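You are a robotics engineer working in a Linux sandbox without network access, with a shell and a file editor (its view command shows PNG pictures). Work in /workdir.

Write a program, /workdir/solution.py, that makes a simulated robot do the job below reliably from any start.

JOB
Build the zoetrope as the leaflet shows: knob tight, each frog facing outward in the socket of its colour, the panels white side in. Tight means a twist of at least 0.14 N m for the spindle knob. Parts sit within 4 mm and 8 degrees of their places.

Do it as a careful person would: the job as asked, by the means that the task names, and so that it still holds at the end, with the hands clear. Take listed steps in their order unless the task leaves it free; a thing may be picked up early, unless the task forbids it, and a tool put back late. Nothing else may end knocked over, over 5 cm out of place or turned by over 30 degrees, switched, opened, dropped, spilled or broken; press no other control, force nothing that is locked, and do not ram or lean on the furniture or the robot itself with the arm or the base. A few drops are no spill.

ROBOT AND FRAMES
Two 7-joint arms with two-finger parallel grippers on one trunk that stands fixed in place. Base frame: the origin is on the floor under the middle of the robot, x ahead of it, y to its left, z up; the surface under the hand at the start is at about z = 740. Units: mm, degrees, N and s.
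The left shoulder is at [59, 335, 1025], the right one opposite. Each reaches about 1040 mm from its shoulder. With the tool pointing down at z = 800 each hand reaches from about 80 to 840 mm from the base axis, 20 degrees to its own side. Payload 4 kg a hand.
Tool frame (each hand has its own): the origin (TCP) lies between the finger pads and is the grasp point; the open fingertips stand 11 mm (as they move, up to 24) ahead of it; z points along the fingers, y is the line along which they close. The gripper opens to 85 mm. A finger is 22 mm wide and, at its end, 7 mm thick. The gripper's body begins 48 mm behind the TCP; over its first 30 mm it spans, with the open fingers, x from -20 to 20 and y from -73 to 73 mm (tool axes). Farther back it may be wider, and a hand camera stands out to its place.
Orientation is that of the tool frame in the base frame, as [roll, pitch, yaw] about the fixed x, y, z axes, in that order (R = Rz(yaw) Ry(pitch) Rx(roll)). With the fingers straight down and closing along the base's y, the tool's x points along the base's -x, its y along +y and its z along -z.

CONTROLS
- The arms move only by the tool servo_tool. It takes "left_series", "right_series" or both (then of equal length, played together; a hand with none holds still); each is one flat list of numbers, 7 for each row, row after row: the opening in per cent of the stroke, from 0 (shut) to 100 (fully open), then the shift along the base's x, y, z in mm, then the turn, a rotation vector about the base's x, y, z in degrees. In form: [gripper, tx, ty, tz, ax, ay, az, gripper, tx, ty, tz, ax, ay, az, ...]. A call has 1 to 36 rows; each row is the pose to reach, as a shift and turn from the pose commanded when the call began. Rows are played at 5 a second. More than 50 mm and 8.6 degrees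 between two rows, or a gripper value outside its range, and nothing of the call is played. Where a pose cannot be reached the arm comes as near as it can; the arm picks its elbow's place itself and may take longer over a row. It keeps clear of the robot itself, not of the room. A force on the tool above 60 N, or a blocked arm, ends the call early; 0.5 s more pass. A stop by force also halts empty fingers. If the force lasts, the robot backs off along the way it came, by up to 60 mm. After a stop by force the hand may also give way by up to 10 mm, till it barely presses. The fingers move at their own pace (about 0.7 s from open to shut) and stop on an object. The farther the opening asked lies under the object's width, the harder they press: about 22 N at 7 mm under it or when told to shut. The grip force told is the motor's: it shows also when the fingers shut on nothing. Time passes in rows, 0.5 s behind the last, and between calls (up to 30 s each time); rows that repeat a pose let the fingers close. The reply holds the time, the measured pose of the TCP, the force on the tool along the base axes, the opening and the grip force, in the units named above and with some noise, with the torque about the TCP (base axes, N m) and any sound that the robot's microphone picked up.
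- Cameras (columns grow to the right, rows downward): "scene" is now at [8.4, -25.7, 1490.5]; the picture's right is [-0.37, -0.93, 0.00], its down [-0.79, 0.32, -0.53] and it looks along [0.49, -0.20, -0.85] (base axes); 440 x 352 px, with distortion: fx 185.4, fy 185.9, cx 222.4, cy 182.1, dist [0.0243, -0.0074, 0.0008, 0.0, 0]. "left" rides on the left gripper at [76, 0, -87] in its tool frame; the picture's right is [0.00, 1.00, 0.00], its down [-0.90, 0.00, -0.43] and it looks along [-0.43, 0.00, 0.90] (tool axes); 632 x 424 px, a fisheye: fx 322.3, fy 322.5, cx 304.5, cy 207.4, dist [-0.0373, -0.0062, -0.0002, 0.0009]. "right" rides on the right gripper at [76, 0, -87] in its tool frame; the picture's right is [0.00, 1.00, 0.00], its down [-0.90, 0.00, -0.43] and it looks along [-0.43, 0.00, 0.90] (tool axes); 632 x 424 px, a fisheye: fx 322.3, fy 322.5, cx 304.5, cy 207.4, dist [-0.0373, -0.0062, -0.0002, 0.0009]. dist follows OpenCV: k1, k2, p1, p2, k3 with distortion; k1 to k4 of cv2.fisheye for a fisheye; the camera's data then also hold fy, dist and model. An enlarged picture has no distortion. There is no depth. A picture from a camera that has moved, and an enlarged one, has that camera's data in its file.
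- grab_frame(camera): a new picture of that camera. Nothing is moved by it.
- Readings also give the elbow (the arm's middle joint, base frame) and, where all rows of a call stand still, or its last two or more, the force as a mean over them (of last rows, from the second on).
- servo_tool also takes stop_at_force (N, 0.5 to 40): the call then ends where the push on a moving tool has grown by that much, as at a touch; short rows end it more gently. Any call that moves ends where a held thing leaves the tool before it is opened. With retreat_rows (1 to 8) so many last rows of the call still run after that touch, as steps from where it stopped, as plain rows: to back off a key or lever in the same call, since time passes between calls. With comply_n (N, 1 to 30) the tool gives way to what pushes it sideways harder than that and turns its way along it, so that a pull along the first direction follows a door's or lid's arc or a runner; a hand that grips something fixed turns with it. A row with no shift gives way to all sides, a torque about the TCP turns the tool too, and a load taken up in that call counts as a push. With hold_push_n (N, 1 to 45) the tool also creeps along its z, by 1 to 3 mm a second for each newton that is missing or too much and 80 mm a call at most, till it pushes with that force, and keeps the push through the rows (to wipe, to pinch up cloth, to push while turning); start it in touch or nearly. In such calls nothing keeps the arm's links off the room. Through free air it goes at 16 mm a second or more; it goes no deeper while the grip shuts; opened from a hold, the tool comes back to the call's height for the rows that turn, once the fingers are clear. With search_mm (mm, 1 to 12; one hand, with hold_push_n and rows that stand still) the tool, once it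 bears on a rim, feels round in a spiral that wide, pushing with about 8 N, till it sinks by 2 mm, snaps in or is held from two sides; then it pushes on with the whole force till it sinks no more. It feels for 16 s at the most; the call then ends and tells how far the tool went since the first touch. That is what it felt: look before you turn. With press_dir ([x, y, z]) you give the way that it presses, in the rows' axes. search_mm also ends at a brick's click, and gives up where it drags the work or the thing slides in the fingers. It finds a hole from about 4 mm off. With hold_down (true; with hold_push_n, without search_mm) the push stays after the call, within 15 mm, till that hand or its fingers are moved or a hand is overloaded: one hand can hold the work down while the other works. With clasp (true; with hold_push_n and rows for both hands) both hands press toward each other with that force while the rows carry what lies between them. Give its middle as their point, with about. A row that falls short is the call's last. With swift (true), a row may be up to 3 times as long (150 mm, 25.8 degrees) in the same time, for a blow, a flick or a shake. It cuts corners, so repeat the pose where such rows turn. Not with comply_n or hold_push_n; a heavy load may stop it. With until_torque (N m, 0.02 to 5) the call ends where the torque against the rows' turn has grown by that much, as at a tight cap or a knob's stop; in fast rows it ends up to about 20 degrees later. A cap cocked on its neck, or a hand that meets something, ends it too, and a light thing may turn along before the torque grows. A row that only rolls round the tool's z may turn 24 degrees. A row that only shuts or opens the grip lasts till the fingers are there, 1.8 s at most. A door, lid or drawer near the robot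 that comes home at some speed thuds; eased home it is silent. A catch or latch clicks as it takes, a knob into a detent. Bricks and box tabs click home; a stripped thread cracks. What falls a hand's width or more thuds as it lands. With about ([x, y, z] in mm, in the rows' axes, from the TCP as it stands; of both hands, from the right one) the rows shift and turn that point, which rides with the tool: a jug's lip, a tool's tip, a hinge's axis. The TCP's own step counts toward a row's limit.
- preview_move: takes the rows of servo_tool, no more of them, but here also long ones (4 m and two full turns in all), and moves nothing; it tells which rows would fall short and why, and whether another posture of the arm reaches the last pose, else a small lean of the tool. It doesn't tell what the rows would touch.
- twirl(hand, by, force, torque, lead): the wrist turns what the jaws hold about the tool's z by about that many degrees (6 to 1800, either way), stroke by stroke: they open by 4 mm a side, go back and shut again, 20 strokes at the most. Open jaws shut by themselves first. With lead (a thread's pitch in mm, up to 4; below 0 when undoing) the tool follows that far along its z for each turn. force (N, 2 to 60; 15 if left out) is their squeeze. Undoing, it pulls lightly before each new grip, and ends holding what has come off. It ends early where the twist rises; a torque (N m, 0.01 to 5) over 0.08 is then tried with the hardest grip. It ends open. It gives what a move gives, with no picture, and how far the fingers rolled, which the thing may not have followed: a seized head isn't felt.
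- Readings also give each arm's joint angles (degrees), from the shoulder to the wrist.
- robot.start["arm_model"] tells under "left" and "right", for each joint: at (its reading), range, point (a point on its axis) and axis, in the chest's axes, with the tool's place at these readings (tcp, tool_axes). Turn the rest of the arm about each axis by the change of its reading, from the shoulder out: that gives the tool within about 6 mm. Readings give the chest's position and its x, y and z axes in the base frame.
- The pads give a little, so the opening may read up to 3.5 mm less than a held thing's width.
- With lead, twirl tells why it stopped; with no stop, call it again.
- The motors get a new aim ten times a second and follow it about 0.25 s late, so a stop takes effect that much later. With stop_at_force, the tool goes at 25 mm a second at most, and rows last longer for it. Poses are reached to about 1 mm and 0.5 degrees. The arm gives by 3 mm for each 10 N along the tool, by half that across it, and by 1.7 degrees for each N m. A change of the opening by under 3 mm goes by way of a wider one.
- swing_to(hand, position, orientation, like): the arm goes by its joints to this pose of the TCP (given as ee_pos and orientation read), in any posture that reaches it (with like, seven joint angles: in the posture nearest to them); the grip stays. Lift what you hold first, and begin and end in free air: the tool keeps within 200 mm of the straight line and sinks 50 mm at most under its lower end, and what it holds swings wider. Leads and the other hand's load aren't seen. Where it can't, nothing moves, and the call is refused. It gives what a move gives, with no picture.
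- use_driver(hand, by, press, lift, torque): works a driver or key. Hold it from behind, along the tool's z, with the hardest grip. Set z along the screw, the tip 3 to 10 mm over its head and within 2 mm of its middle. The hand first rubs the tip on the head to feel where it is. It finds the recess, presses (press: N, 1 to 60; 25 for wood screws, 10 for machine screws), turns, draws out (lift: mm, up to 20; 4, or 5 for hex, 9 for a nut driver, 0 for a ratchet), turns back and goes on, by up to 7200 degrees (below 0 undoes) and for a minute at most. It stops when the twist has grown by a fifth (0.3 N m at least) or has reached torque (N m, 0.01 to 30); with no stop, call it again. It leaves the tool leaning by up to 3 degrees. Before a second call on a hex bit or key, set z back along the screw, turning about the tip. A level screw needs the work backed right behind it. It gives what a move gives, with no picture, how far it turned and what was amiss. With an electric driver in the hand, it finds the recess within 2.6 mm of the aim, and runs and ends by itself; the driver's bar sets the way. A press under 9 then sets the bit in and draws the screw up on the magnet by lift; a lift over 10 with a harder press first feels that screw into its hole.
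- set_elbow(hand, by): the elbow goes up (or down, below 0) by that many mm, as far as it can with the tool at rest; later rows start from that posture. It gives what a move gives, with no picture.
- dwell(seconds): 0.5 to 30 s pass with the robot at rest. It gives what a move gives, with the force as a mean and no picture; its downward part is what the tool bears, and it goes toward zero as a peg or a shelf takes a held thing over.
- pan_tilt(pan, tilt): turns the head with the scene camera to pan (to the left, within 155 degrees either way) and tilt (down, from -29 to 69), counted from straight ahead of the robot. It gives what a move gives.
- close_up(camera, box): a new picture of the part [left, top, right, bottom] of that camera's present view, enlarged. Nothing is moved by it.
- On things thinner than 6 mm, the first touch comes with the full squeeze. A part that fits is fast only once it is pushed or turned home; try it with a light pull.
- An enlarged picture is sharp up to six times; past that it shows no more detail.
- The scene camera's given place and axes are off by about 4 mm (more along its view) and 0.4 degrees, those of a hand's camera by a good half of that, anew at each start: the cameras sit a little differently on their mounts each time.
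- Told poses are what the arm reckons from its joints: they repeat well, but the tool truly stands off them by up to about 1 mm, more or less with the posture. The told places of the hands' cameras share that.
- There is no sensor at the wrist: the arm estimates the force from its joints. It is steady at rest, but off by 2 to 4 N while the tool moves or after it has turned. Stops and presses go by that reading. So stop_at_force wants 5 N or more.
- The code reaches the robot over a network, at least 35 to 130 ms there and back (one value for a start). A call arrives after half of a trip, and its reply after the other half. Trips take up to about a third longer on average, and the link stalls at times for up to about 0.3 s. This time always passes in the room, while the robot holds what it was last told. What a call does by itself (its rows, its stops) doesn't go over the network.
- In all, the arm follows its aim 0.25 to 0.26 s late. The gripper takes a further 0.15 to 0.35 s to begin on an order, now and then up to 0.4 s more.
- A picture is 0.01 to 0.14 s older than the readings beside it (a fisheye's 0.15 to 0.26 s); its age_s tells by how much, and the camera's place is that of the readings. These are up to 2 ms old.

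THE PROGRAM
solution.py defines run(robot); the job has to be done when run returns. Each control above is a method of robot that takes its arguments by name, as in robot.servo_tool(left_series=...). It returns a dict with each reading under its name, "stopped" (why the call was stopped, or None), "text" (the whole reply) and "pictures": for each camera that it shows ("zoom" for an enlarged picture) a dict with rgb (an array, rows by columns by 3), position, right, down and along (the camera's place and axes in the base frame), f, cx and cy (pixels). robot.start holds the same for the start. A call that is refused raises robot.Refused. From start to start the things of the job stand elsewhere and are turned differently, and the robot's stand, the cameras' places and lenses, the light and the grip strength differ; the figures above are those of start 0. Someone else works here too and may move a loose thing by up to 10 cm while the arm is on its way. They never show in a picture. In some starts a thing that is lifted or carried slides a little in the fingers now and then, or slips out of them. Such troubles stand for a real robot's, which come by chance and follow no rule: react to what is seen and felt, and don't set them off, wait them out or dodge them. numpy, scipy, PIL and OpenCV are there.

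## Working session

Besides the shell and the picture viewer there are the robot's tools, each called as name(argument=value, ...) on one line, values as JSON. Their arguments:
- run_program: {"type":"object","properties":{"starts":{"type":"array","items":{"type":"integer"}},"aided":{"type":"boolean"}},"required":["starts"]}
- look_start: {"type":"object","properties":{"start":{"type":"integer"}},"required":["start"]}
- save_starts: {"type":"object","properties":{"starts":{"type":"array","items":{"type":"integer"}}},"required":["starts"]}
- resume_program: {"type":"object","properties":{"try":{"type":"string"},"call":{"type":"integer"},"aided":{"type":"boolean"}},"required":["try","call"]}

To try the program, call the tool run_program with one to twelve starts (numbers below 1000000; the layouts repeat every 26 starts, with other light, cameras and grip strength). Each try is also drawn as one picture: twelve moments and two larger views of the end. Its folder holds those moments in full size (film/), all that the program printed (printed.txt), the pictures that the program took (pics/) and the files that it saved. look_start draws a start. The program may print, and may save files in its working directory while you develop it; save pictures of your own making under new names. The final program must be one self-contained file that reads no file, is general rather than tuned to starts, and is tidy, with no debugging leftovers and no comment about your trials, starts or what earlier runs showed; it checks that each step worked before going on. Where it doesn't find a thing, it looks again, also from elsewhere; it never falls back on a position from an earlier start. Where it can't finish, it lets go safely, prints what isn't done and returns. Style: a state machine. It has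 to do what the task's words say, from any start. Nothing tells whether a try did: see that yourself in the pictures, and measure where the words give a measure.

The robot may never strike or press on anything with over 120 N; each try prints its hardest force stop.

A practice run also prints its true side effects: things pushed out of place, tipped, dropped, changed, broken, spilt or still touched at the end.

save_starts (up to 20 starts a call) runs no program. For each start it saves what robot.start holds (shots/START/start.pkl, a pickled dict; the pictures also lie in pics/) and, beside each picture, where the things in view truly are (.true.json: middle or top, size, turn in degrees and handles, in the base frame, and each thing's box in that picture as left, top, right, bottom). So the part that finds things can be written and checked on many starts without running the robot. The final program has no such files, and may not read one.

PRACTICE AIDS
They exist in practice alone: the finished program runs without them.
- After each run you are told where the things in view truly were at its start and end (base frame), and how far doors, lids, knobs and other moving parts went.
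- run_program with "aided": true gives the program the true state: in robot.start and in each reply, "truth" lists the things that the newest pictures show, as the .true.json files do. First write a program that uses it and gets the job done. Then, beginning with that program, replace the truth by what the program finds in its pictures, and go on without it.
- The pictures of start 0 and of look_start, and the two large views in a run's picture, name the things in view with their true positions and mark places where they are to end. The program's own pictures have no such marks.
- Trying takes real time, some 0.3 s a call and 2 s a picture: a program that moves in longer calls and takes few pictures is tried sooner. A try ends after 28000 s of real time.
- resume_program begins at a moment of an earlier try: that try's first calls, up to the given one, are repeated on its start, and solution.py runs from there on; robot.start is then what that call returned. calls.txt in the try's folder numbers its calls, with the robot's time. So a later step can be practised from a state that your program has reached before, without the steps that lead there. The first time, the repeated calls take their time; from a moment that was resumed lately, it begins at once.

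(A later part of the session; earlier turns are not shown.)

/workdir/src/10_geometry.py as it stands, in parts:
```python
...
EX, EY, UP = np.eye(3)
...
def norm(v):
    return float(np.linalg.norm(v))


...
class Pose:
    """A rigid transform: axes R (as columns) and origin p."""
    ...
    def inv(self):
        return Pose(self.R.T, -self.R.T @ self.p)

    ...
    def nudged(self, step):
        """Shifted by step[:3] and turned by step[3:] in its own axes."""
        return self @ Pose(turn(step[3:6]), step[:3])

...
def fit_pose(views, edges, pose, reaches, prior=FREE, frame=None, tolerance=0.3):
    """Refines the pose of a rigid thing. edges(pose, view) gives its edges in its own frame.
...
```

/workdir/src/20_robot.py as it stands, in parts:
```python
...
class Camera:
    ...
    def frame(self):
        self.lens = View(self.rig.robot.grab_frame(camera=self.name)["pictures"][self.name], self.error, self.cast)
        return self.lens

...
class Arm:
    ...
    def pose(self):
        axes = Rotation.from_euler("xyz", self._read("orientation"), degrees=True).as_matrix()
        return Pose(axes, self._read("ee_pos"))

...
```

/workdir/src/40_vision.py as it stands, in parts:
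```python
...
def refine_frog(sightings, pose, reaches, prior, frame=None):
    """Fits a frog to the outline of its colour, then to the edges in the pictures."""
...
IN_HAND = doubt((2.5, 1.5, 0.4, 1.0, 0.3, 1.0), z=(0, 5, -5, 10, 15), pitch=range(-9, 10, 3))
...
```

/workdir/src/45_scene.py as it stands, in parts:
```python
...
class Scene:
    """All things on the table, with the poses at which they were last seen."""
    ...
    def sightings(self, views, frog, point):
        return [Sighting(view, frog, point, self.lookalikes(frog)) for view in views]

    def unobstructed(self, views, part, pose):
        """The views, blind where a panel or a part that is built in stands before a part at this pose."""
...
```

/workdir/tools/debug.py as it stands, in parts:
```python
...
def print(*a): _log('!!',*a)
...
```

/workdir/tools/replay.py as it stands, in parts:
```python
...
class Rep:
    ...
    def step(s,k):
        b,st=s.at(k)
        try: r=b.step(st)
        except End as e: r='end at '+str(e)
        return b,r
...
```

```bash
cd /workdir; cat src/45_scene.py; sed -n '/^Doubt/,$p' src/40_vision.py
```

```text
# --------------------------------------------------------------------------
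# What is known of the table
# --------------------------------------------------------------------------

class Scene:
    """All things on the table, with the poses at which they were last seen."""

    def __init__(self):
        self.foot, self.rack, self.leaflet, self.board = Foot(), Rack(), Leaflet(), Board()
        self.platter, self.knob = Platter(), Knob()
        self.frogs = [Frog(station) for station in range(8)]
        self.panels = [Panel(number) for number in range(8)]
        self.stages = [[self.platter], [self.knob], self.frogs, self.panels]
        self.parts = sum(self.stages, [])
        self.things = [self.foot, self.rack, self.leaflet, self.board] + self.parts

    def solids(self, *left_out):
        return np.concatenate([solid((100, 1500), (-1500, 1500), (TABLE - 100, TABLE))] + [
            moved(thing.pose, thing.solids) for thing in self.things if thing.pose and thing not in left_out])

    def ground(self, point, *left_out):
        """The height of the table, the board or the platter under a point."""
        heights = [TABLE]
        for thing, top in ((self.rack, BOARD), (self.board, BOARD), (self.platter, Platter.FLOOR)):
            if thing.pose and thing not in left_out:
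                inside = distances(thing.solids[:1], thing.pose.inv()([point]) * (1, 1, 0) + UP)[0, 0] < 0
                heights += [thing.pose.p[2] + top] * int(inside)
        return max(heights)

    def on_table(self, point):
        x, y, _ = self.rack.pose.inv()(point)
        return -240 < x < 450 and -1150 < y < 230

    def work_area(self):
        """Spots on the table from the rack to the platter's board."""
        spots = self.rack.pose(block(range(-120, 160, 20), range(-900, -60, 20), [0]))
        return spots[spots[:, 1] > self.board.pose.p[1] - 60]

    def small_loose_parts(self):
        return [part for part in self.frogs + [self.knob] if not part.fitted]

    # Seats.

    def stations(self, part):
        """The places on the platter at which a part may go."""
        if isinstance(part, Panel):
            return sorted(set(range(8)) - {panel.station for panel in self.panels if panel.fitted})
        return [part.station]

    def seat(self, part, station):
        """The pose of a part when it is home. The round parts keep their turn."""
        if part is self.platter:
            return Pose.upright(self.foot.pose(UP * Foot.COLLAR), part.pose.yaw)
        if part is self.knob:
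            return Pose.upright(self.platter.pose(UP * (Platter.HUB + 1)), part.pose.yaw)
        return self.platter.pose @ (Platter.SLOTS if isinstance(part, Panel) else Platter.SOCKETS)[station]

    def is_home(self, part, station):
        seat = self.seat(part, station)
        off = part.place - seat(part.middle)
        return norm(off * (1, 1, 0.85 if off[2] > 0 else 0.3)) < 3.3 and part.pose.gap(seat)[1] < 7

    def near_platter(self, part):
        return self.platter.fitted and norm((part.place - self.platter.place)[:2]) < Platter.RADIUS + 10

    def on_spindle(self, part):
        return norm((part.pose.p - self.foot.pose.p)[:2]) < 4 and part.pose.tilt < 10

    def place_platter(self, pose):
        """Takes note of the platter's pose on the spindle, and so of the foot's and of all that is built in."""
        self.platter.pose = pose
        self.foot.pose = Pose(p=pose.p - UP * Foot.COLLAR)
        for part in self.parts[1:]:
            if part.fitted:
                part.pose = self.seat(part, part.station)

    # Seeing.

    @staticmethod
    def spot_fixture(view, thing, xs, ys, yaws):
        pose, merit = find_fixture(view, thing, xs, ys, yaws)
        if merit < 0.25:
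            raise Setback(f"the {thing.name} was not found")
        thing.pose = pose

    def fill_rack(self):
        for panel, slot in zip(self.panels, Rack.SLOTS):
            panel.pose = panel.rack_pose = self.rack.pose @ slot

    def spot_board(self, view):
        """The platter's board is of the same wood as the rack's."""
        wood = wood_like(view, self.rack.pose(block(range(-140, 141, 10), (-140, -205), [BOARD])),
                         [self.foot.pose(arc(130, 0, 60)[:, 0])])
        view = copy.copy(view)
        view.blind = 1 - cv2.dilate(cv2.morphologyEx(wood.astype(np.uint8), cv2.MORPH_OPEN, disc(15)), disc(15))
        x, y, _ = self.platter.pose.p
        self.board.pose, _ = find_fixture(view, self.board, (x - 160, x + 160), (y - 150, y + 150), range(-10, 11, 2))

    def lookalikes(self, part):
        """The convex bodies, in the base frame, that have the colour of a frog or of the knob."""
        known = [(self.platter, socket(Platter.SOCKET))
                 for socket, colour in zip(Platter.SOCKETS, COLOURS) if colour in part.tints]
        if "brass" in part.tints:
            known += [(self.foot, Foot.COLLAR_CLOUD)] * (not self.platter.fitted)
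            for other in (self.knob, self.frogs[COLOURS.index("yellow")]):
                if other is not part and other.merit > other.sure:
                    known += [(other, cloud) for cloud in other.clouds]
        return [thing.pose(cloud) for thing, cloud in known if thing.pose]

    def sightings(self, views, frog, point):
        return [Sighting(view, frog, point, self.lookalikes(frog)) for view in views]

    def unobstructed(self, views, part, pose):
        """The views, blind where a panel or a part that is built in stands before a part at this pose."""
        others = [other for other in self.parts[1:]
                  if other is not part and other.pose and (other.fitted or isinstance(other, Panel))]
        spots, clear = pose(part.body[::1 + len(part.body) // 20, :3]), []
        for view in views:
            sight = np.concatenate([spots + far * unit(view.pose.p - spots) for far in range(12, 200, 4)])
            clear.append(view.without([other.pose(cloud) for other in others for cloud in other.clouds
                                       if distances(moved(other.pose, other.solids[:2]), sight).min() < 3]))
        return clear

    def patches(self, view, part):
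        """Places in a view that have the colour of a frog or the knob and are nothing else that is known."""
        blind = view.without(self.lookalikes(part) + [self.leaflet.pose(Leaflet.CLOUD)]).blind
        return [blob.place for blob in blobs(view, coloured(view, *part.tints) * (1 - blind), TABLE + 28, 60, 4.0)
                if blob.area < 2500 and self.on_table(blob.place)]

    def stray_panel(self, views, panel):
        """Looks in these views for a panel that is none of the other panels."""
        def is_new(pose):
            place = pose(panel.middle)
            return self.on_table(place) and TABLE - 40 < place[2] < TABLE + 170 and all(
                abs(other.pose.inv()(place) - other.middle) @ (3, 1, 1) > 45
                for other in self.panels if other.pose and other is not panel)

        views = [view.without([self.leaflet.pose(Leaflet.CLOUD)]) for view in views]
        starts = distinct((pose for view in views for pose in panel_poses(view) if is_new(pose)), 30, 3, 5)
        return best_fit(fit for fit in (find_panel(views, panel, pose) for pose in starts) if is_new(fit.pose))

    def spot(self, view, part, within=np.inf):
        """Looks for a part in a view: for a frog or the knob, within so much of where it was seen."""
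        if part is self.platter:
            rough = find_platter(view, TABLE + BOARD)
            return rough if rough.merit > 0.35 else NOTHING
        if isinstance(part, Panel):
            return self.stray_panel([view], part)
        places = [place for place in self.patches(view, part) if not part.pose or norm(place - part.place) < within]
        return best_fit(self.weighed(part, find_knob([view], part, place, self.ground(place)) if part is self.knob
                                     else find_frog(self.sightings([view], part, place), self.ground(place)))
                        for place in places[:4])

    @staticmethod
    def weighed(part, fit):
        """A fit with less merit for each time that the part was looked for there in vain."""
        misses = sum(norm((fit.pose(part.middle) - place)[:2]) < 35 for place in part.misses if fit.pose)
        return fit._replace(merit=fit.merit - 0.1 * misses)

    def foot_has_moved(self, view):
        """Whether a view shows the foot at another place; takes note of it."""
        x, y, _ = self.foot.pose.p
        pose, merit = find_fixture(view, self.foot, (x - 120, x + 120), (y - 120, y + 120), [0])
        collar = view.project(pose(arc(15, Foot.COLLAR, 20)[:, 0]))
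        brass = np.mean(view.sample(collar, coloured(view, *Knob.tints)) * view.shows(collar))
        has_moved = merit > 0.35 and brass > 0.6 and pose.gap(self.foot.pose)[0] > 8
        if has_moved:
            self.foot.pose = pose
        return has_moved

    def refresh(self, view, *left_out):
        """Takes note of the foot, the loose frogs and the knob, if a view shows them clearly."""
        if not self.platter.fitted:
            self.foot_has_moved(view)
        for part in self.small_loose_parts():
            known = part.pose and part.merit > part.sure
            pose, merit = NOTHING if part in left_out else self.spot(view, part, 140 if known else np.inf)
            if merit > part.sure and view.shows(view.project(pose(part.body[:, :3]))).all():
                if not known or merit > part.merit - 0.08 or norm(pose(part.middle) - part.place) > 30:
                    part.pose, part.merit = pose, merit

    def remeasure(self, views, part, pose, axes, how):
        """Measures a part that is near a pose; how tells in what ways it may be off, along and about these axes."""
        views = self.unobstructed(views, part, pose)
        if isinstance(part, Frog):
            refine = functools.partial(refine_frog, self.sightings(views, part, pose(part.middle)), reaches=(5, 3, 2))
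        elif isinstance(part, Panel):
            refine = functools.partial(refine_panel, views, part, reaches=(3, 1.5, 0.8))
        else:
            refine = functools.partial(fit_pose, views, part.edges, reaches=(3, 1.5, 0.8))
        return refit(refine, pose, Pose(axes, pose(part.handle)), how)

    def measure(self, views, part):
        """The pose of a loose part from two views of the place where it was spotted."""
        clear = self.unobstructed(views, part, part.pose)
        if isinstance(part, Frog):
            fit = find_frog(self.sightings(clear, part, part.pose(part.middle * 0.8)))
        elif part is self.knob:
            fit = find_knob(clear, part, part.place)
        elif part is self.platter:
            starts = [find_platter(views[0], TABLE + height).pose for height in (0, BOARD, 22, Foot.COLLAR)]
            fit = best_fit(fit_pose(views, part.edges, start, (5, 3, 1.5, 0.8)) for start in starts if start)
        else:
            fit = self.remeasure(views, part, white_side_first(views, part.pose), np.eye(3), OFFERED)
            if fit.merit < 0.7 or fit.pose.tilt > 5:
                fit = best_fit([fit, self.stray_panel(views, part)])
        return self.grounded(views, part, *fit) if fit.pose else fit

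    def grounded(self, views, part, pose, merit):
        """Shifts a pose that is about on the ground along the line of sight onto it, and doubts one in mid-air."""
        sight = pose(part.middle) - np.mean([view.pose.p for view in views], 0)
        drop = self.ground(pose(part.middle), part) - part.lowest(pose)
        if -4.5 < drop < 6:
            return Fit(pose.shifted(sight * drop / sight[2]), merit)
        return Fit(pose, merit * (1.0 if clearance(self.solids(part), part.body, pose) < 12 else 0.75))

    def check_seat(self, views, part, station):
        """Looks whether a part is home at a station, and takes note of it."""
        seat = self.seat(part, station)
        start = white_side_first(views, seat) if isinstance(part, Panel) else seat
        pose, merit = self.remeasure(views, part, start, fingers_down(0), SEATED)
        part.station, part.fitted = station, False
        if merit > 0.75 * part.sure:
            part.pose = pose
            part.fitted = self.is_home(part, station)
        return part.fitted

    def measure_platter(self, views, screens):
        """Finds how the platter now stands on the spindle; screens are convex bodies in front of it."""
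        platter = self.platter
        built = [part.pose(cloud) for part in self.parts[1:] if part.fitted for cloud in part.clouds]
        clear = [view.without(screens + built) for view in views]
        (x, y, z), yaw = platter.pose.p, platter.pose.yaw

        def from_start(pose):
            return fit_pose(clear, platter.edges, Pose.upright(pose.p, pose.yaw), (3, 1.5, 0.8), (0, 0, 1, 30, 30, 0))

        fit = from_start(platter.pose)
        if fit.merit < 0.65:
            near = np.arange(-9, 10, 3.0)
            starts = [hunt(clear[0], platter.lines[::2], x + near, y + near, yaw + np.arange(-22, 23, 1.5), z),
                      find_platter(views[0], z, platter.pose.p).pose]
            fit = best_fit([fit] + [from_start(start) for start in starts if start])
        if fit.merit < 0.8 * platter.sure:
            raise Setback("the platter was not seen on the spindle")
        self.place_platter(max((fit.pose @ station for station in STATIONS), key=lambda pose: (
            np.mean([socket_merit(view, pose) for view in views]) + 0.08 * (abs(wrap(pose.yaw - yaw)) < 22.5))))
Doubt = namedtuple("Doubt", "prior starts margin")


def doubt(prior, x=(0,), y=(0,), z=(0,), pitch=(0,), margin=0.03):
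    """How a part may be off its expected pose.

    prior tells how firmly it is held there. It is fitted from each offset in
    turn, and a farther one must be better by the margin.
    """
    starts = np.array(list(itertools.product(x, y, z, [0], pitch, [0])), float)
    return Doubt(prior, sorted(starts, key=norm), margin)


# In the axes of a tool that points down.
IN_HAND = doubt((2.5, 1.5, 0.4, 1.0, 0.3, 1.0), z=(0, 5, -5, 10, 15), pitch=range(-9, 10, 3))
TWISTED = doubt((0.5, 1.5, 0.4, 1.0, 0.1, 1.0), z=(0, 7, -7), pitch=range(-48, 49, 8))
AT_REST = doubt((0.1, 0.1, 4.0, 2.0, 2.0, 0.3), x=(0, -2.5, 2.5), y=(0, -2.5, 2.5))
SEATED = doubt((1.5, 1.5, 0.3, 0.5, 0.5, 0.1), z=(0, -5, -10, -15), margin=0.12)
MEASURED = doubt((1.5, 1.5, 1.5, 2.0, 2.0, 0.5))
OFFERED = doubt((0.3, 0.3, 0.3, 0.1, 0.1, 0.1), x=(0, -4, 4), y=(0, -4, 4))


def refit(refine, pose, frame, how):
    """The best that refine makes of a pose from the offsets of a doubt, in this frame; nearer ones are preferred."""
    best = Fit(pose, 0.0)
    for start in how.starts:
        there = frame.nudged(start)
        fit = refine(there @ frame.inv() @ pose, prior=how.prior, frame=there)
        best = fit if fit.merit > best.merit + how.margin else best
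        if best.merit > 0.92:
            break
    return best
```

```bash
cd /workdir/tools; cat replay.py | head -90; sed -n '1,/^Doubt/p' ../src/40_vision.py
```

```text
"""replay.py RUN START SNAP : reruns one state offline on the recorded replies"""
from lib import *
import lib
exec(compile(open('/workdir/tools/debug.py').read(),'debug','exec'),lib.__dict__)
from lib import *
from lib import _restore,_snap,_pp,_Builder
Arm.follow_real=Arm.follow
def _follow(a,rows,again=True):
    r=a.rig.robot
    while r.n+1<len(r.rec) and r.rec[r.n+1][0] in("servo_tool","preview_move") and "stop_at_force" not in r.rec[r.n+1][1]:
        r.n+=1
        if r.rec[r.n][0]=="servo_tool": a.rig.reading.update(r.rec[r.n][2])
Arm.follow=_follow;Arm.can_follow=lambda *a:True
def _grip(a,o): a.opening=min(o,STROKE);_follow(a,[])
Arm.grip=_grip
class End(Exception): pass
class Rep:
    class Refused(Exception): pass
    def __init__(s,run,start):
        s.key=(run,start);s.dir='/workdir/runs/%03d_start%d'%(run,start);D=pickle.load(open(s.dir+'/rec.pkl','rb'));s.rec,s.snaps,s.events=D['rec'],D['snaps'],D['events'];s.n=0;s.start=s.full(0);s.t=0;s.t0=0;s.views=[]
    def full(s,n):
        r=dict(s.rec[n][2]);r['pictures']={c:{**p,'rgb':np.array(Image.open('%s/pics/%03d_%s.png'%(s.dir,s.picno(n),c)).convert('RGB'))} for c,p in r['pictures'].items() if n==0 or s.rec[n][0] in('close_up','grab_frame')};return r
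    def picno(s,n):
        if n==0: return 0
        if not hasattr(s,'map'):
            s.map={}
            for c in('zoom','left','right','scene'):
                fs=sorted(int(os.path.basename(f).split('_')[0]) for f in glob.glob(s.dir+'/pics/*_%s.png'%c));fs=[f for f in fs if f]
                s.map.update(zip([i for i,x in enumerate(s.rec) if i and isinstance(x[2],dict) and c in x[2]['pictures']],fs))
        return s.map[n]
    def __getattr__(s,name):
        if name.startswith('_') or name=='map': raise AttributeError
        def g(**k):
            if name=='swing_to' and s.rec[s.n+1][0]!=name: return {}
            if name=='preview_move' and (s.n+1>=len(s.rec) or s.rec[s.n+1][0]!=name): return dict(text='ok')
            while s.n+1<len(s.rec) and s.rec[s.n+1][0]!=name and s.rec[s.n+1][0]=='preview_move': s.n+=1
            if s.n+1>=len(s.rec) or s.rec[s.n+1][0]!=name: raise End(name)
            s.n+=1
            if isinstance(s.rec[s.n][2],str): raise s.Refused(s.rec[s.n][2])
            return s.full(s.n)
        return g
    def at(s,k):
        s.n=0;b=Builder(s);name,n,sn=s.snaps[k];_restore(b,sn);s.n=n
        if 'casts' not in sn:
            for a in b.arms: a.camera.cast=pickle.load(open('/tmp/cast.pkl','rb')).get(s.key+(a.side,),a.camera.cast)
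        for x in s.rec[1:n+1]:
            if x[0] not in('close_up','grab_frame','preview_move') and isinstance(x[2],dict): b.rig.reading.update(x[2])
        h=[i for i in range(1,n+1) if s.rec[i][0]=='grab_frame' and s.rec[i][1]['camera']=='scene']
        if h: b.rig.head.lens=View(s.full(h[-1])['pictures']['scene'])
        s.views=[]
        for c in [b.rig.head]+[a.camera for a in b.arms]:
            def z(p,c=c): v=Camera.zoom(c,p);s.views.append(v);return v
            c.zoom=z
        return b,State[name]
    def step(s,k):
        b,st=s.at(k)
        try: r=b.step(st)
        except End as e: r='end at '+str(e)
        return b,r
def overlay(v,things,r=.8):
    im=v.rgb.copy()
    if v.blind is not None: im[cv2.morphologyEx(v.blind,cv2.MORPH_GRADIENT,np.ones((2,2),np.uint8))>0]=(255,0,255)
    for t in things:
        if t.pose:
            e=t.pose(t.edges(t.pose,v)[:,0]);draw(v,e[v.shows(v.project(e))],im,r=r)
    return im
from builtins import print
if __name__=='__main__':
    R=Rep(int(sys.argv[1]),int(sys.argv[2]));ims=[];lb=[]
    for k in sys.argv[3:]:
        b,r=R.step(int(k));print(k,R.snaps[int(k)][0],'->',r,_pp(b.part.pose) if b.part else '')
        for v in R.views[-6:]: ims.append(overlay(v,[b.part,b.scene.platter] if b.part else b.scene.things));lb.append(k+' '+R.snaps[int(k)][0])
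    if ims: sheet('a',ims,3,.8,lb)
# --------------------------------------------------------------------------
# Finding things in pictures
# --------------------------------------------------------------------------

NOTHING = Fit(None, 0.0)


def best_fit(fits):
    return max(fits, key=lambda fit: fit.merit, default=NOTHING)


def distinct(poses, count, distance, angle):
    """The first so many poses that differ from each other by this distance or this angle."""
    chosen = []
    for pose in poses:
        if all(np.greater(pose.gap(other), (distance, angle)).any() for other in chosen):
            chosen.append(pose)
        if len(chosen) == count:
            break
    return chosen


def mount_error(view, tool, width):
    """The hand camera's offset from its told place, from how it sees the open fingers."""
    view.pose = view.told
    edges = np.concatenate([finger_edges(side, width) for side in (-1, 1)])
    tip, inner = tip_ahead(width), width / 2
    outline = np.array([(11, 6.5, -6), (11, 6.5, -10), (9.7, 4.5, -1.65), (9.7, 2, -1.65), (4, 0, 0), (-2, 0, 0),
                        (-11, 0, -8), (-11, 0, -14), (-11, 0, -20)]) + (0, inner, tip)
    core = np.array([4.0, inner, tip - 18])
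    shifts = block(*[np.arange(-7.5, 7.6, 0.75)] * 3)
    brightness = np.log(view.smooth.sum(2) + 30)
    contrast = 0
    for side in (-1, 1):
        at = view.project(tool(outline * (1, side, 1) + shifts[:, None]))
        inward = 2.5 * unit(view.project(tool(core * (1, side, 1) + shifts[:, None])) - at)
        step = view.sample(at - inward, brightness) - view.sample(at + inward, brightness)
        contrast = contrast + np.minimum(abs(step), 0.4).sum(1)
    starts = distinct((tool @ Pose(p=shift) for shift in shifts[np.argsort(-contrast)]), 12, 2.0, 1.0)
    prior = (0.01, 0.01, 0.01, 0.6, 0.6, 0.6)
    seen, share = best_fit(fit_pose([view], lambda *_: edges, start, (1.2, 0.8, 0.6), prior) for start in starts)
    return Fit(view.told.inv() @ tool @ seen.inv() @ view.told, share)


def find_fixture(view, thing, xs, ys, yaws):
    """Where on the table, within these ranges, a thing that stands flat is."""
    pose = hunt(view, thing.lines, np.arange(*xs, 5.0), np.arange(*ys, 5.0), yaws, TABLE)
    return fit_pose([view], thing.edges, pose, (5, 3, 1.5), LEVEL if len(yaws) > 1 else ROUND)


def wood_like(view, sample, others):
    """The mask of pixels whose tint is nearer to that at the sample points than to those at the others."""
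    tint = cv2.GaussianBlur(view.tints, (0, 0), 2.0)
    known = [np.median(view.sample(view.project(points), tint), 0) for points in [sample, *others]] + [(0, 0)]
    return np.argmin([np.linalg.norm(tint - value, axis=2) for value in known], 0) == 0


SOCKET_TOPS = np.array([socket(rectangle(8.3, 8.3, 11, 2, 2)[:, 0]) for socket in Platter.SOCKETS])


def socket_merit(view, pose):
    """How much of the sockets' tops has the right colour, if the platter has this pose."""
    return np.mean([view.sample(at, coloured(view, colour)) * view.shows(at)
                    for colour, at in zip(COLOURS, view.project(pose(SOCKET_TOPS)))])


def find_platter(view, height, near=None):
    """The rough pose of a platter that stands level at this height, from the ring of coloured sockets."""
    masks = [coloured(view, colour) for colour in COLOURS]
    seeds = [] if near is None else [(np.r_[near[:2], height], np.zeros(3))]
    for mask, top in zip(masks, SOCKET_TOPS):
        seeds += [(blob.place, top.mean(0)) for blob in blobs(view, mask, height + top[0, 2], 60)[:8]]
    if not seeds:
        return NOTHING
    places, anchors = np.array(seeds).transpose(1, 0, 2)
    blur = 1.5 * view.scale(places[0])
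    masks = [cv2.GaussianBlur(mask.astype(np.float32), (0, 0), min(blur, 8.0)) for mask in masks]
    best = NOTHING
    for yaw in np.arange(0, 360, 1.5):
        spin = Pose.upright((0, 0, 0), yaw)
        centres = places - spin(anchors)
        merit = np.mean([view.sample(at, mask) * view.shows(at) for mask, at in zip(
            masks, view.project(centres[None, :, None] + spin(SOCKET_TOPS)[:, None]))], (0, 2))
        if merit.max() > best.merit:
            best = Fit(spin.shifted(centres[merit.argmax()]), merit.max())
    return best


class Sighting:
    """A frog in one view: what speaks, pixel by pixel, for its skin and for its eyes.

    lookalikes are convex bodies of the frog's colour, given in the base frame.
    """

    RADIUS, COARSE = 72.0, 0.6

    def __init__(self, view, frog, point, lookalikes):
        self.frog, self.lookalikes = frog, lookalikes
        self.scale = float(np.clip(view.scale(point), 1.5, 4.0))
        self.view = view = view.around(point, self.RADIUS, self.scale)
        shown = view.shows(view.grid, 0)
        self.telling = view.without(lookalikes).blind == 0
        own = cv2.morphologyEx(coloured(view, *frog.tints) * shown, cv2.MORPH_OPEN, disc(1.2 * self.scale))
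        count, labels, _, centres = cv2.connectedComponentsWithStats(cv2.dilate(own, disc(4 * self.scale)))
        off = np.linalg.norm(centres - view.centre, axis=1) / self.scale
        skin = (own * np.where(self.telling, 1.0, 0.3)).astype(np.float32)
        weights = np.bincount(labels.ravel(), skin.ravel(), count) * np.exp(-np.nan_to_num(off / 35) ** 2)
        self.mask = own * (labels == weights.argmax())
        self.skin = skin * self.mask
        self.area = (self.mask * self.telling).sum() / self.scale ** 2
        self.centre = centroid(self.skin)
        self.purity = (self.skin * coloured(view, frog.colour)).sum() / (self.skin.sum() + 1)

        pallor = view.smooth.min(2)
        pale = pallor > 1.25 * cv2.morphologyEx(pallor, cv2.MORPH_OPEN, disc(13 * self.scale)) + 12
        pale &= coloured(view, "plain") > 0
        filled = cv2.morphologyEx(self.mask, cv2.MORPH_CLOSE, disc(3 * self.scale))
        unknown = (pale | (filled > 0) | (coloured(view, *COLOURS) > 0) | (view.smooth.max(2) < 30))
        self.evidence = np.dstack([np.zeros(pale.shape), np.where(self.mask, self.skin, np.where(unknown, -0.2, -1.0)),
                                   np.where(pale, 1.5, np.where(self.mask, -1.0, -0.4))]).astype(np.float32)
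        self.evidence[~shown] = 0

    def sketch_merits(self, turns, places):
        """How well the frog's balls cover the evidence at each of many poses."""
        body, shrink = self.frog.body, self.COARSE / self.scale
        evidence = cv2.resize(self.evidence, None, fx=shrink, fy=shrink, interpolation=cv2.INTER_AREA)
        centres = body[:, :3] @ turns.transpose(0, 2, 1) + places[:, None]
        pixels = np.round(((self.view.project(centres) + 0.5) * shrink - 0.5) * 16).astype(int).tolist()
        radii = np.round((body[:, 3] * self.COARSE - 0.3) * 16).astype(int).tolist()
        orders = np.argsort(-(centres @ self.view.pose.R[:, 2] - 0.5 * body[:, 3]), 1).tolist()
        merits = []
        for at, order in zip(pixels, orders):
            sketch = np.zeros(evidence.shape[:2] + (1,), np.uint8)
            for k in order:
                cv2.circle(sketch, at[k], radii[k], 1 + (k >= len(body) - 2), -1, cv2.LINE_8, 4)
            merits.append(np.take_along_axis(evidence, sketch, 2).sum())
        return np.array(merits) / self.COARSE ** 2 / (self.area + 100)

    def merit(self, pose):
        """How well the frog at this pose covers the evidence; about 1 at best."""
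        frog, view = self.frog, self.view
        image = np.zeros(self.mask.shape + (1,), np.uint8)
        for cloud in frog.skin:
            Outline(cloud, pose, view).fill(image)
        eyes = np.concatenate(frog.eyes)
        for pixel in view.project(pose(eyes[~frog.behind_trunk(eyes, pose.inv()(view.pose.p))])):
            cv2.circle(image, np.round(pixel).astype(int).tolist(), round(0.6 * self.scale), 2, -1)
        to_explain = self.skin[self.telling | (image[..., 0] > 0)].sum() + (image == 2).sum()
        return np.take_along_axis(self.evidence, image, 2).sum() / (to_explain + 1.0) * min(1.0, 0.6 + self.purity)


def refine_frog(sightings, pose, reaches, prior, frame=None):
    """Fits a frog to the outline of its colour, then to the edges in the pictures."""
    frog, lookalikes = sightings[0].frog, sightings[0].lookalikes
    masks, views = zip(*((seen.view.showing(seen.mask), seen.view) for seen in sightings))
    pose, _ = fit_pose(masks, functools.partial(frog.skin_edges, lookalikes=lookalikes), pose, reaches, prior, frame)
    pose, _ = fit_pose(views, functools.partial(frog.edges, lookalikes=lookalikes), pose, (1.5, 0.8), prior, frame)
    return Fit(pose, np.mean([seen.merit(pose) for seen in sightings]))


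STANDING_TURNS = np.array([turn(UP * yaw) for yaw in range(0, 360, 10)])
FALLEN_TURNS = np.array([turn(unit(np.cross(UP, axis)) * angle_between(UP, axis)) @ turn(UP * roll)
                         for axis in globe(130) if axis[2] < 0.85 for roll in range(0, 360, 30)])


def find_frog(sightings, ground=None):
    """The pose of a frog, however it stands or lies. With one sighting only, it is taken to rest on the ground."""
    if min(seen.area for seen in sightings) < 60:
        return NOTHING
    frog = sightings[0].frog
    weights = frog.body[:-2, 3] ** 2
    middle = weights @ frog.body[:-2, :3] / weights.sum()

    def best_of(turns, count, prior):
        if len(sightings) > 1:
            centres = meeting_point([seen.view for seen in sightings], [seen.centre for seen in sightings])
        else:
            heights = ((middle - frog.body[:, :3]) @ turns[:, 2].T + frog.body[:, 3:]).max(0)
            centres = sightings[0].view.on_level(sightings[0].centre, ground + heights)
        places = centres - turns @ middle
        merits = sum(seen.sketch_merits(turns, places) for seen in sightings)
        starts = distinct((Pose(turns[k], places[k]) for k in np.argsort(-merits)), count, np.inf, 38)
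        return best_fit(refine_frog(sightings, pose, (6, 4, 2.5), prior) for pose in starts)

    standing = best_of(STANDING_TURNS, 3, STANDING if len(sightings) > 1 else LEVEL)
    if standing.merit > 0.8:
        return standing
    prior = FREE if len(sightings) > 1 else STIFF
    fallen = best_of(FALLEN_TURNS, 6, prior)
    for angle in (22, 12):
        starts = [fallen.pose.swung(axis * angle, middle) for axis in (EX, -EX, EY, -EY, UP, -UP)]
        fallen = best_fit([fallen] + [refine_frog(sightings, pose, (4, 3, 2), prior) for pose in starts])
    return fallen if fallen.merit > standing.merit + 0.05 else standing


KNOB_TURNS = [turn(EX * 180)] + [turn(UP * yaw) @ turn(EX * tilt) for yaw in range(0, 360, 30) for tilt in (50, 90)]


def knob_likeness(view, knob, pose):
    """Whether a knob at this pose would be of brass, with a dark bore and an even cap; 1 at best."""
    brass = view.sample(view.project(pose(knob.middle + 11 * globe(90))), coloured(view, "brass")).mean()
    above = unit(pose.inv()(view.pose.p))[2]
    inner, outer = (view.sample(view.project(pose(arc(radius, knob.HEIGHT * (above > 0), 24)[:, 0]))).sum(1)
                    for radius in (2.0, 5.8))
    bore = np.percentile(inner, 25) < 0.45 * np.median(outer)
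    return min(1.0, 0.4 + 2 * brass) * (1.0 if abs(above) < 0.5 or bore == (above < 0) else 0.5)


def find_knob(views, knob, point, ground=None):
    """The pose of the knob seen near a point. With one view only, it is taken to rest on the ground."""
    views = [view.around(point, 45, float(np.clip(view.scale(point), 2.0, 4.0))) for view in views]
    rim = arc(15, 0, 40)
    centres = []
    for view in views:
        facing = Pose(view.pose.R, view.pose.p + norm(point - view.pose.p) * view.pose.R[:, 2])
        x, y, z = facing.p
        found = hunt(view, placed(Pose(facing.R), rim), x + np.arange(-25, 25), y + np.arange(-25, 25), [0], z)
        centres.append(view.project(found.p))
    middle = meeting_point(views, centres) if ground is None else views[0].on_level(centres[0], ground + knob.middle[2])

    def fitted(axes, prior):
        start = Pose(axes, middle - axes @ knob.middle)
        pose, share = fit_pose(views, knob.edges, start, (3, 2, 1), prior, tolerance=0.5)
        return Fit(pose, share * np.mean([knob_likeness(view, knob, pose) for view in views]))

    standing = fitted(np.eye(3), (0, 0, 0.1, 30, 30, 30) if ground is None else ROUND)
    if standing.merit > 0.8:
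        return standing
    fallen = best_fit(fitted(axes, (FREE if ground is None else STIFF)[:5] + (30,)) for axes in KNOB_TURNS)
    return fallen if fallen.merit > standing.merit + 0.1 else standing


def face_brightness(views, pose, side):
    """How bright one side of a panel is, in the view that shows it best; None if none shows it."""
    view = max(views, key=lambda view: side * unit(pose.inv()(view.pose.p) - Panel.middle)[0])
    pixels = view.project(pose(block([2 * side], range(-30, 31, 6), range(40, 91, 10))))
    pixels = pixels[view.shows(pixels)]
    if side * unit(pose.inv()(view.pose.p) - Panel.middle)[0] < 0.08 or not len(pixels):
        return None
    return float(np.median(view.sample(pixels).min(1)) / np.percentile(view.smooth.min(2), 80))


def white_side_first(views, pose):
    """The pose of a panel, turned so that its x looks out of the side that is white."""
    front, back = (face_brightness(views, pose, side) for side in (1, -1))
    if (0.6 if front is None else front) >= (0.6 if back is None else back):
        return pose
    return pose @ Pose.upright((0, 0, 0), 180)


def refine_panel(views, panel, pose, reaches, prior=FREE, frame=None):
    """Fits a panel to the edges in the views. Where it is seen edge on, no other edge may cross it."""
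    pose, merit = fit_pose(views, panel.edges, pose, reaches, prior, frame)
    for view in views:
        corners = panel.profile(pose.inv()(view.pose.p))
        if len(corners):
            start, end = view.project(pose(np.maximum(corners[[0, -1]], (-np.inf, -np.inf, panel.sunk(pose)))))
            pixels = np.linspace(start, end, 10 + int(min(norm(end - start), 999)))[4:-4]
            logs = np.log(view.sample(pixels[view.shows(pixels)]) + 25)
            merit -= min(0.3, np.maximum(np.linalg.norm(np.diff(logs, axis=0), axis=1) - 0.1, 0).sum() / 2)
    return Fit(pose, merit)


def quadrangles(view):
    """The corners of the even patches in a view that have about the size and the shape of a panel."""
    logs = np.log(view.smooth.sum(2) + 45)
    steps = cv2.morphologyEx(logs, cv2.MORPH_GRADIENT, disc(3))
    shown, found = view.shows(view.grid), []
    for even in (steps < 0.3, steps < 0.15, logs < np.percentile(logs[shown], 75) - 0.9):
        for place, area, mask in blobs(view, (even & shown).astype(np.uint8), TABLE + 20, 1500, 0):
            hull = cv2.convexHull(cv2.findNonZero(mask))
            corners = cv2.approxPolyDP(hull, 0.035 * cv2.arcLength(hull, True), True)[:, 0]
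            if area < 16000 and len(corners) == 4 and mask.sum() > 0.75 * cv2.contourArea(hull):
                found.append(corners.astype(float))
    return found


def panel_poses(view):
    """The poses at which a panel would look like one of the quadrangles in a view."""
    for corners in quadrangles(view):
        rays = view.rays(corners) @ view.pose.R
        for first in (0, 1):
            _, turns, places, errors = cv2.solvePnPGeneric(
                Panel.CORNERS, np.roll(rays[:, :2] / rays[:, 2:], first, 0), np.eye(3), None, flags=cv2.SOLVEPNP_IPPE)
            for vector, place, error in zip(turns, places, errors):
                if error * norm(place) < 4:
                    yield view.pose @ Pose(cv2.Rodrigues(vector)[0], place[:, 0])


def find_panel(views, panel, pose):
    """A panel near a rough pose. Unless it stands, its z points down, so that its upper end is the one to take."""
    views = [view.around(pose(panel.middle), 100, min(3.0, view.scale(pose(panel.middle)))) for view in views]
    pose = white_side_first(views, pose)
    if (pose.R[2, 2] > 0) != (abs(pose.R[2, 2]) > 0.9):
        pose = pose.swung(180 * EX, panel.middle)
    return refine_panel(views, panel, pose, (6, 4, 2, 1))


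Doubt = namedtuple("Doubt", "prior starts margin")
```

```bash
cd /workdir/tools; python3 replay.py 22 20 38 39 | tail; 
```

```text
    refit m0.98 d[ 0.1 -0.2  4.6] r[-0.1  0.1  0.6] tip [ 0.2 -0.1  4.6]
    refit m0.90 d[-0.1 -0.4  0.4] r[-0.1 -0.9  0.3] tip [-0.8 -0.3  0.4]
38 CARRY -> State.INSERT [364.8 -132.3 803.8] y-161.5 t0.9
    refit m0.96 d[ 0.   0.  -4.9] r[ 0.   0.4 -0. ] tip [ 0.3  0.  -4.9]
    refit m0.95 d[-0.   0.1 -0.5] r[ 0.   0.3 -0. ] tip [ 0.3  0.  -0.5]
    refit m0.91 d[0.  0.2 0.2] r[ 0.1  0.1 -0. ] tip [0.1 0.1 0.2]
    refit m0.95 d[0.  0.1 0.4] r[ 0.1  0.6 -0. ] tip [0.5 0.  0.3]
    refit m0.94 d[0.  0.1 0.4] r[ 0.1  0.4 -0.1] tip [0.3 0.  0.4]
!! insert: the yellow frog ended 6 mm above its seat
39 INSERT -> State.RECOVER [366.1 -132.4 783.7] y-161.3 t0.7
```

View /workdir/pics/a.png

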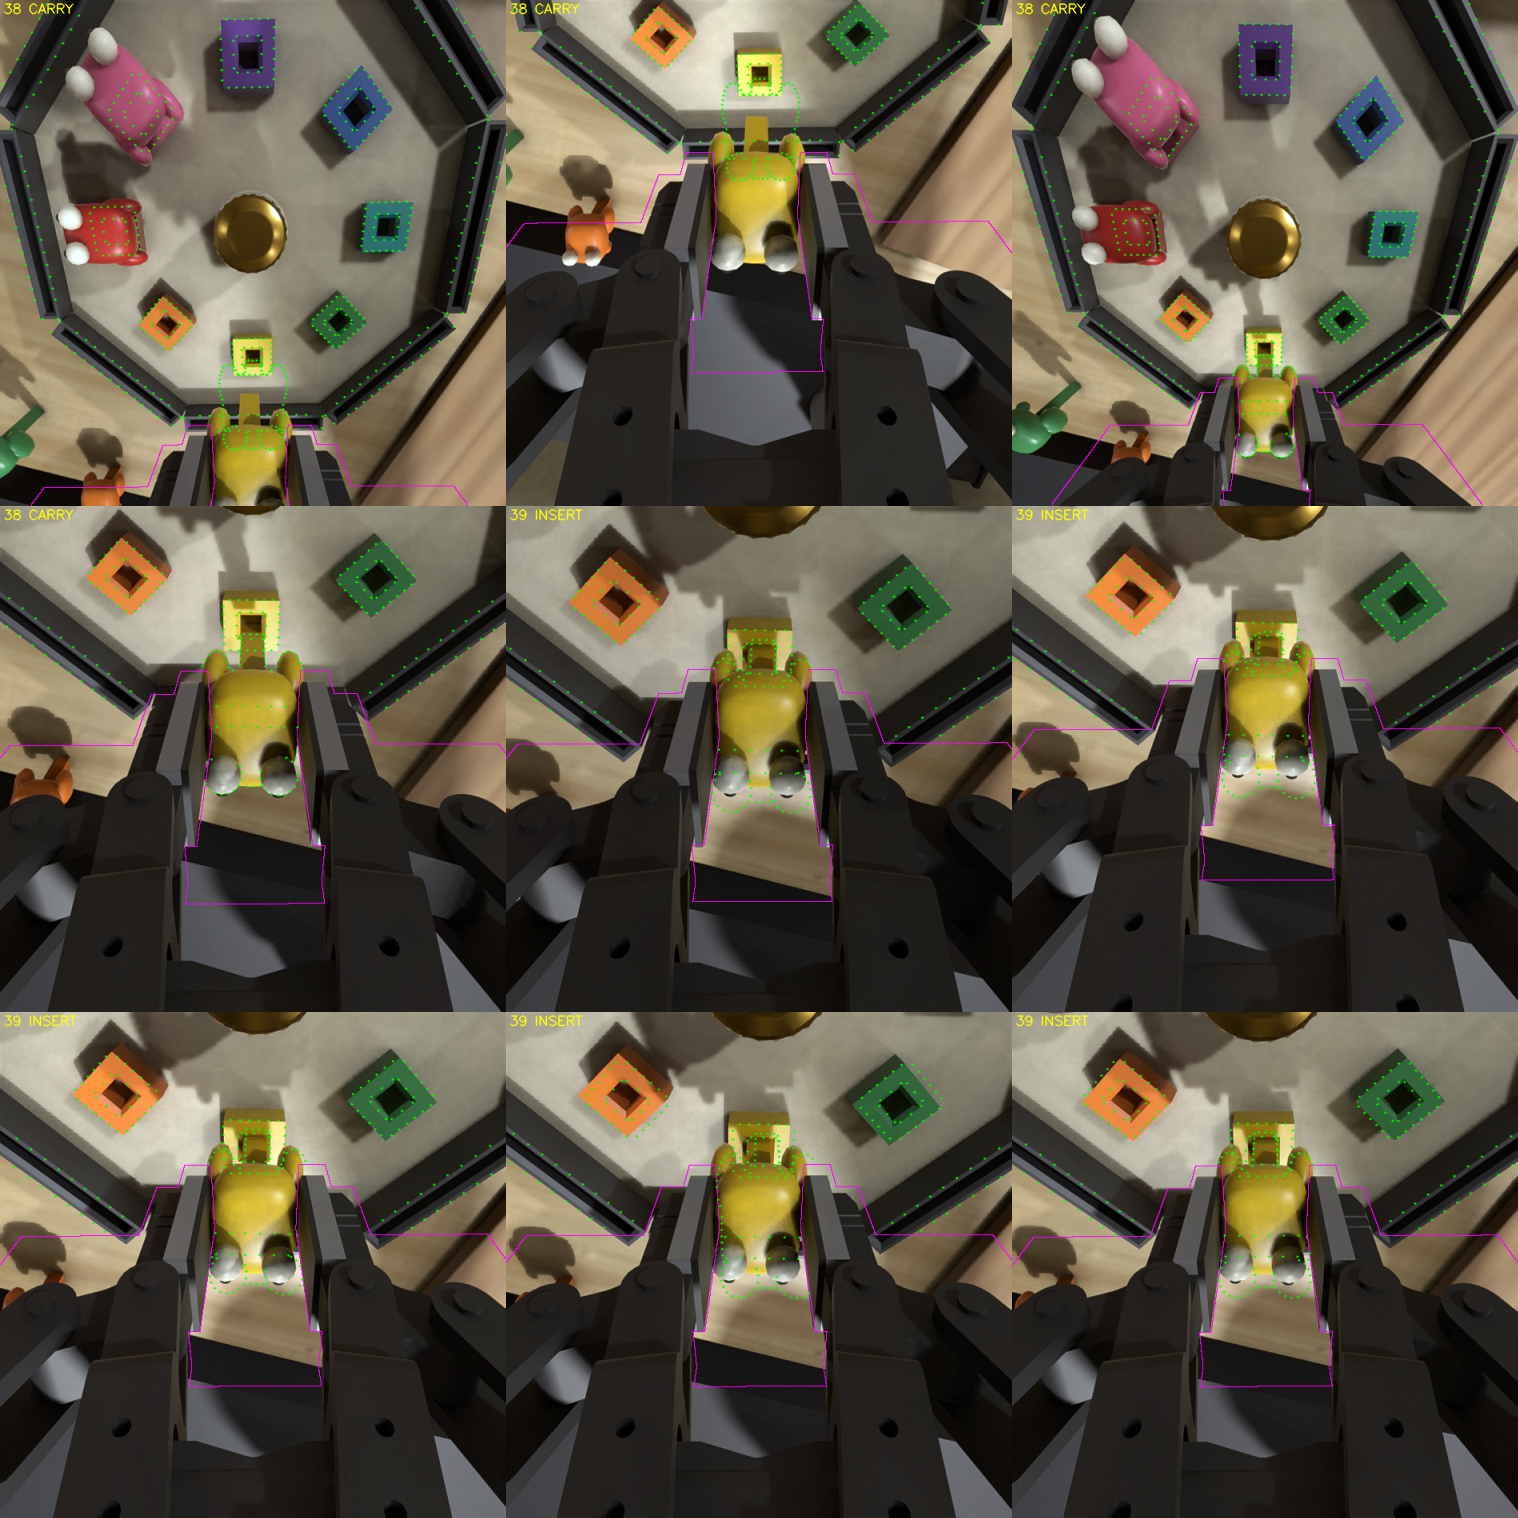

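```bash
cd /workdir; sed -n '/^def fit_pose/,/^def hunt/p' src/10_geometry.py; grep -n "^def \|^class " src/10_geometry.py; cat tools/rerun.py; nproc; free -g | head -2; cd tools; python3 - <<'P'
from replay import *
R=Rep(22,20)
print([t for t in R.rec[377][2]['truth'] if 'frog' in t['name']][:3])
P
```

```text
def fit_pose(views, edges, pose, reaches, prior=FREE, frame=None, tolerance=0.3):
    """Refines the pose of a rigid thing. edges(pose, view) gives its edges in its own frame.

    prior tells how firmly it is held along and about the axes of frame, else of its own.
    """
    frame = frame or pose
    inside = frame.inv() @ pose
    step, share = np.zeros(6), 0.0
    for reach in reaches:
        own = {view: placed(inside, edges(frame.nudged(step) @ inside, view)) for view in views}
        seen = [view for view in views if len(own[view])]
        if not seen:
            return Fit(pose, 0.0)
        step, share = fit_edges(seen, lambda x, view: placed(frame.nudged(x), own[view]), step, reach, prior, tolerance)
    return Fit(frame.nudged(step) @ inside, share)


def hunt(view, lines, xs, ys, yaws, z):
8:def unit(v):
13:def norm(v):
17:def wrap(angle, period=360.0):
21:def heading(v):
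25:def level(angle):
30:def angle_between(a, b):
34:def turn(vector):
39:def turn_vector(matrix):
43:class Pose:
88:def told_camera(picture):
93:class View:
194:def redrawn(views, right, along, focal, centre, size):
211:def meeting_point(views, pixels):
217:def segment(a, b, count, trim=0.12):
224:def rectangle(half_x, half_y, z, count_x, count_y):
230:def arc(radius, z, count, middle=0.0, span=360.0):
236:def placed(pose, edges):
240:def globe(count):
247:def ball(centre, radius):
251:def lump(centre, radii, count, power=2.0):
257:def block(xs, ys, zs):
261:class Outline:
287:def silhouette(clouds, pose, view, spacing, screens=()):
303:def find_edges(view, edges, reach, floor=2.5):
327:def solve(residuals, start, rounds=4, soft=None, prior=None):
343:def fit_edges(views, model, start, reach, prior, tolerance):
375:def fit_pose(views, edges, pose, reaches, prior=FREE, frame=None, tolerance=0.3):
392:def hunt(view, lines, xs, ys, yaws, z):
410:def solid(xs, ys, zs, rounding=0.0, frame=Pose()):
416:def post(radius, low, high):
420:def moved(pose, solids):
425:def distances(solids, points):
437:def balls(xs, ys, zs, radius):
447:def clearance(solids, body, pose, enough=40.0):
"""rerun.py RUN STARTS(comma) STATES(comma) PARTREGEX : replays states offline and prints old and new merits"""
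from replay import *
from replay import _pp
import re,lib,io
from multiprocessing import Pool
run=int(sys.argv[1])
def one(start):
    R=Rep(run,start);out=[];old=re.split(r'(?m)^== ',open(R.dir+'/trace.txt').read())[1:]
    for k,(name,n,sn) in enumerate(R.snaps[:-1]):
        if name in sys.argv[3].split(',') and re.search(sys.argv[4],sn['part'] or ''):
            lib._LOG=io.StringIO();b,r=R.step(k);t=lib._LOG.getvalue();f=lambda t:' '.join(re.findall(r'refit m(\S+)',t))
            nx=R.snaps[k+1][2]['things'].get(sn['part'])
            out.append('%d/%d %s %s | %s -> %s'%(start,k,name[:4],(sn['part'] or '').replace(' frog',''),f(old[k]),f(t) if not os.environ.get('D') else ' '.join(re.findall(r'refit (.*) tip',t)))+(' | m%.2f -> %.2f %s'%(nx[1].get('merit',0),b.part.merit,_pp(b.part.pose)) if name=='LOCATE' else ''))
    return out
for o in Pool(2).imap(one,map(int,sys.argv[2].split(','))): print('\n'.join(o))
2
               total        used        free      shared  buff/cache   available
Mem:               3           0           3           0           0           3
[{'name': 'hopping frog', 'centre': [407.0, -48.0, 800.0], 'size': [29.0, 33.0, 43.0], 'yaw': -161.0, 'tilt': 1, 'foot_top_z': [778.0, 821.0]}, {'name': 'hopping frog', 'centre': [221.0, -62.0, 767.0], 'size': [29.0, 32.0, 53.0], 'yaw': -74.0, 'tilt': 0, 'foot_top_z': [740.0, 793.0]}, {'name': 'hopping frog', 'centre': [365.0, -132.0, 810.0], 'size': [29.0, 32.0, 65.0], 'yaw': -72.0, 'tilt': 1, 'foot_top_z': [777.0, 843.0]}]
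```

```bash
cd /workdir; sed -n '303,374p' src/10_geometry.py; cd tools; cat > h1.py <<'P'
"""candidates of in-hand frog fits with truth"""
from replay import *
import lib,io,re,time
from multiprocessing import Pool
def one(key):
    R=Rep(*key);out=[];lib._LOG=io.StringIO()
    def remeasure(self,views,part,pose,axes,how):
        r=real(self,views,part,pose,axes,how)
        if how is IN_HAND:
            T=[t for t in R.rec[R.n][2].get('truth',[]) if 'frog' in t['name']]
            t=min(T,key=lambda t:norm(t['centre']-pose(UP*t['size'][2]/2)),default=None)
            if t and norm(t['centre']-pose(UP*t['size'][2]/2))<15:
                vs=self.unobstructed(views,part,pose);S=self.sightings(vs,part,pose(part.middle));frame=Pose(axes,pose(part.handle));c=[]
                for start in [s for s in how.starts if abs(s[4]) in(0,6) and s[2]<12]:
                    there=frame.nudged(start);f=refine_frog(S,there@frame.inv()@pose,(5,3,2),how.prior,there)
                    _,sh=fit_pose([s.view for s in S],functools.partial(part.edges,lookalikes=S[0].lookalikes),f.pose,(0.8,),how.prior,there)
                    pts=f.pose(np.concatenate(part.clouds));L=np.concatenate(part.clouds);mid=f.pose((L.min(0)+L.max(0))/2)
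                    c.append((start[2],start[4],f.merit,sh,*((mid-t['centre'])@axes),f.pose.tilt-t['tilt']))
                out.append((key,k,name,part.name,np.array(c)))
        return r
    real=Scene.remeasure;Scene.remeasure=remeasure
    for k,(name,n,sn) in enumerate(R.snaps[:-1]):
        if name in('INSERT','CARRY') and 'frog' in (sn['part'] or ''): R.step(k)
    Scene.remeasure=real
    return out
if __name__=='__main__':
    t=time.time();D=sum(Pool(2).map(one,[(22,s) for s in (20,24,18,12,4,5)],1),[]);pickle.dump(D,open('/tmp/h1.pkl','wb'));print(len(D),time.time()-t)
P
timeout 570 python3 h1.py
```

```text
def find_edges(view, edges, reach, floor=2.5):
    """Looks across each model edge, up to reach pixels, for a step in colour.

    Returns the pixels found, the edges' normals and which edges were found.
    """
    at = view.project(edges[:, 0])
    along = unit(view.project(edges[:, 0] + 0.2 * edges[:, 1]) - at)
    normal = along[:, ::-1] * [1, -1]
    steps = np.arange(-np.ceil(reach) - 1.5, np.ceil(reach) + 1.75, 0.5)
    lanes = np.array([-2.0, -1.0, 0.0, 1.0, 2.0])
    grid = (at[:, None, None] + steps[None, :, None, None] * normal[:, None, None]
            + lanes[None, None, :, None] * along[:, None, None])
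    profile = view.sample(grid).mean(2)
    slope = np.linalg.norm(profile[:, 2:] - profile[:, :-2], axis=2)
    inner, offsets = slope[:, 1:-1], steps[2:-2]
    peaks = (inner >= slope[:, :-2]) & (inner >= slope[:, 2:]) & (inner > floor)
    merit = peaks * np.sqrt(inner) * np.exp(-0.7 * (offsets / reach) ** 2)
    rows, best = np.arange(len(at)), merit.argmax(1)
    before, peak, after = (slope[rows, best + i] for i in range(3))
    shift = offsets[best] + np.clip(0.25 * (after - before) / (2 * peak - before - after + 1e-6), -0.5, 0.5)
    found = (merit[rows, best] > 0) & view.shows(at, 3 + reach)
    return at + shift[:, None] * normal, normal, found


def solve(residuals, start, rounds=4, soft=None, prior=None):
    """Gauss-Newton fit. Residuals past soft count less; prior holds values near zero."""
    x = np.array(start, float)
    stiffness = np.zeros(len(x)) if prior is None else np.asarray(prior, float) ** 2
    for _ in range(rounds):
        r = residuals(x)
        J = np.stack([(residuals(x + 0.02 * e) - r) / 0.02 for e in np.eye(len(x))], 1)
        weight = np.ones(len(r)) if soft is None else 1 / (1 + (r / soft) ** 2) ** 1.5
        normal = J.T @ (J * weight[:, None]) + np.diag(stiffness + 1e-6)
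        step = np.linalg.solve(normal, -J.T @ (r * weight) - stiffness * x)
        x += step
        if np.abs(step).max() < 0.003:
            break
    return x


def fit_edges(views, model, start, reach, prior, tolerance):
    """Fits the values x of model(x, view), a set of edges, to the edges within reach (mm) in the views.

    Returns the values and the share of the model's edges that then lie within the tolerance.
    """
    matches, shown = [], 0
    for view in views:
        edges = model(start, view)
        scale = view.scale(edges[:, 0].mean(0))
        matches.append((view, scale) + find_edges(view, edges, max(2.0, reach * scale)))
        shown += view.shows(view.project(edges[:, 0]), 3 + reach * scale).sum()

    def residuals(values):
        return np.concatenate([((view.project(model(values, view)[ok, 0]) - pixels[ok]) * normal[ok]).sum(1) / scale
                               for view, scale, pixels, normal, ok in matches])

    if sum(match[4].sum() for match in matches) < 2 * len(start) + 2:
        return start, 0.0
    grain = 0.7 / min(match[1] for match in matches)
    x = solve(residuals, start, 4, max(grain, reach * 0.4), prior)
    return x, float((np.abs(residuals(x)) < max(tolerance, grain)).sum() / max(shown, 1))


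Fit = namedtuple("Fit", "pose merit")

ROUND = (0, 0, 30, 30, 30, 30)
LEVEL = (0, 0, 30, 30, 30, 0)
STANDING = (0, 0, 0.1, 30, 30, 0)
STIFF = (0.3, 0.3, 0.3, 0.1, 0.1, 0.1)
FREE = (0.02,) * 6


177 335.3914728164673
```

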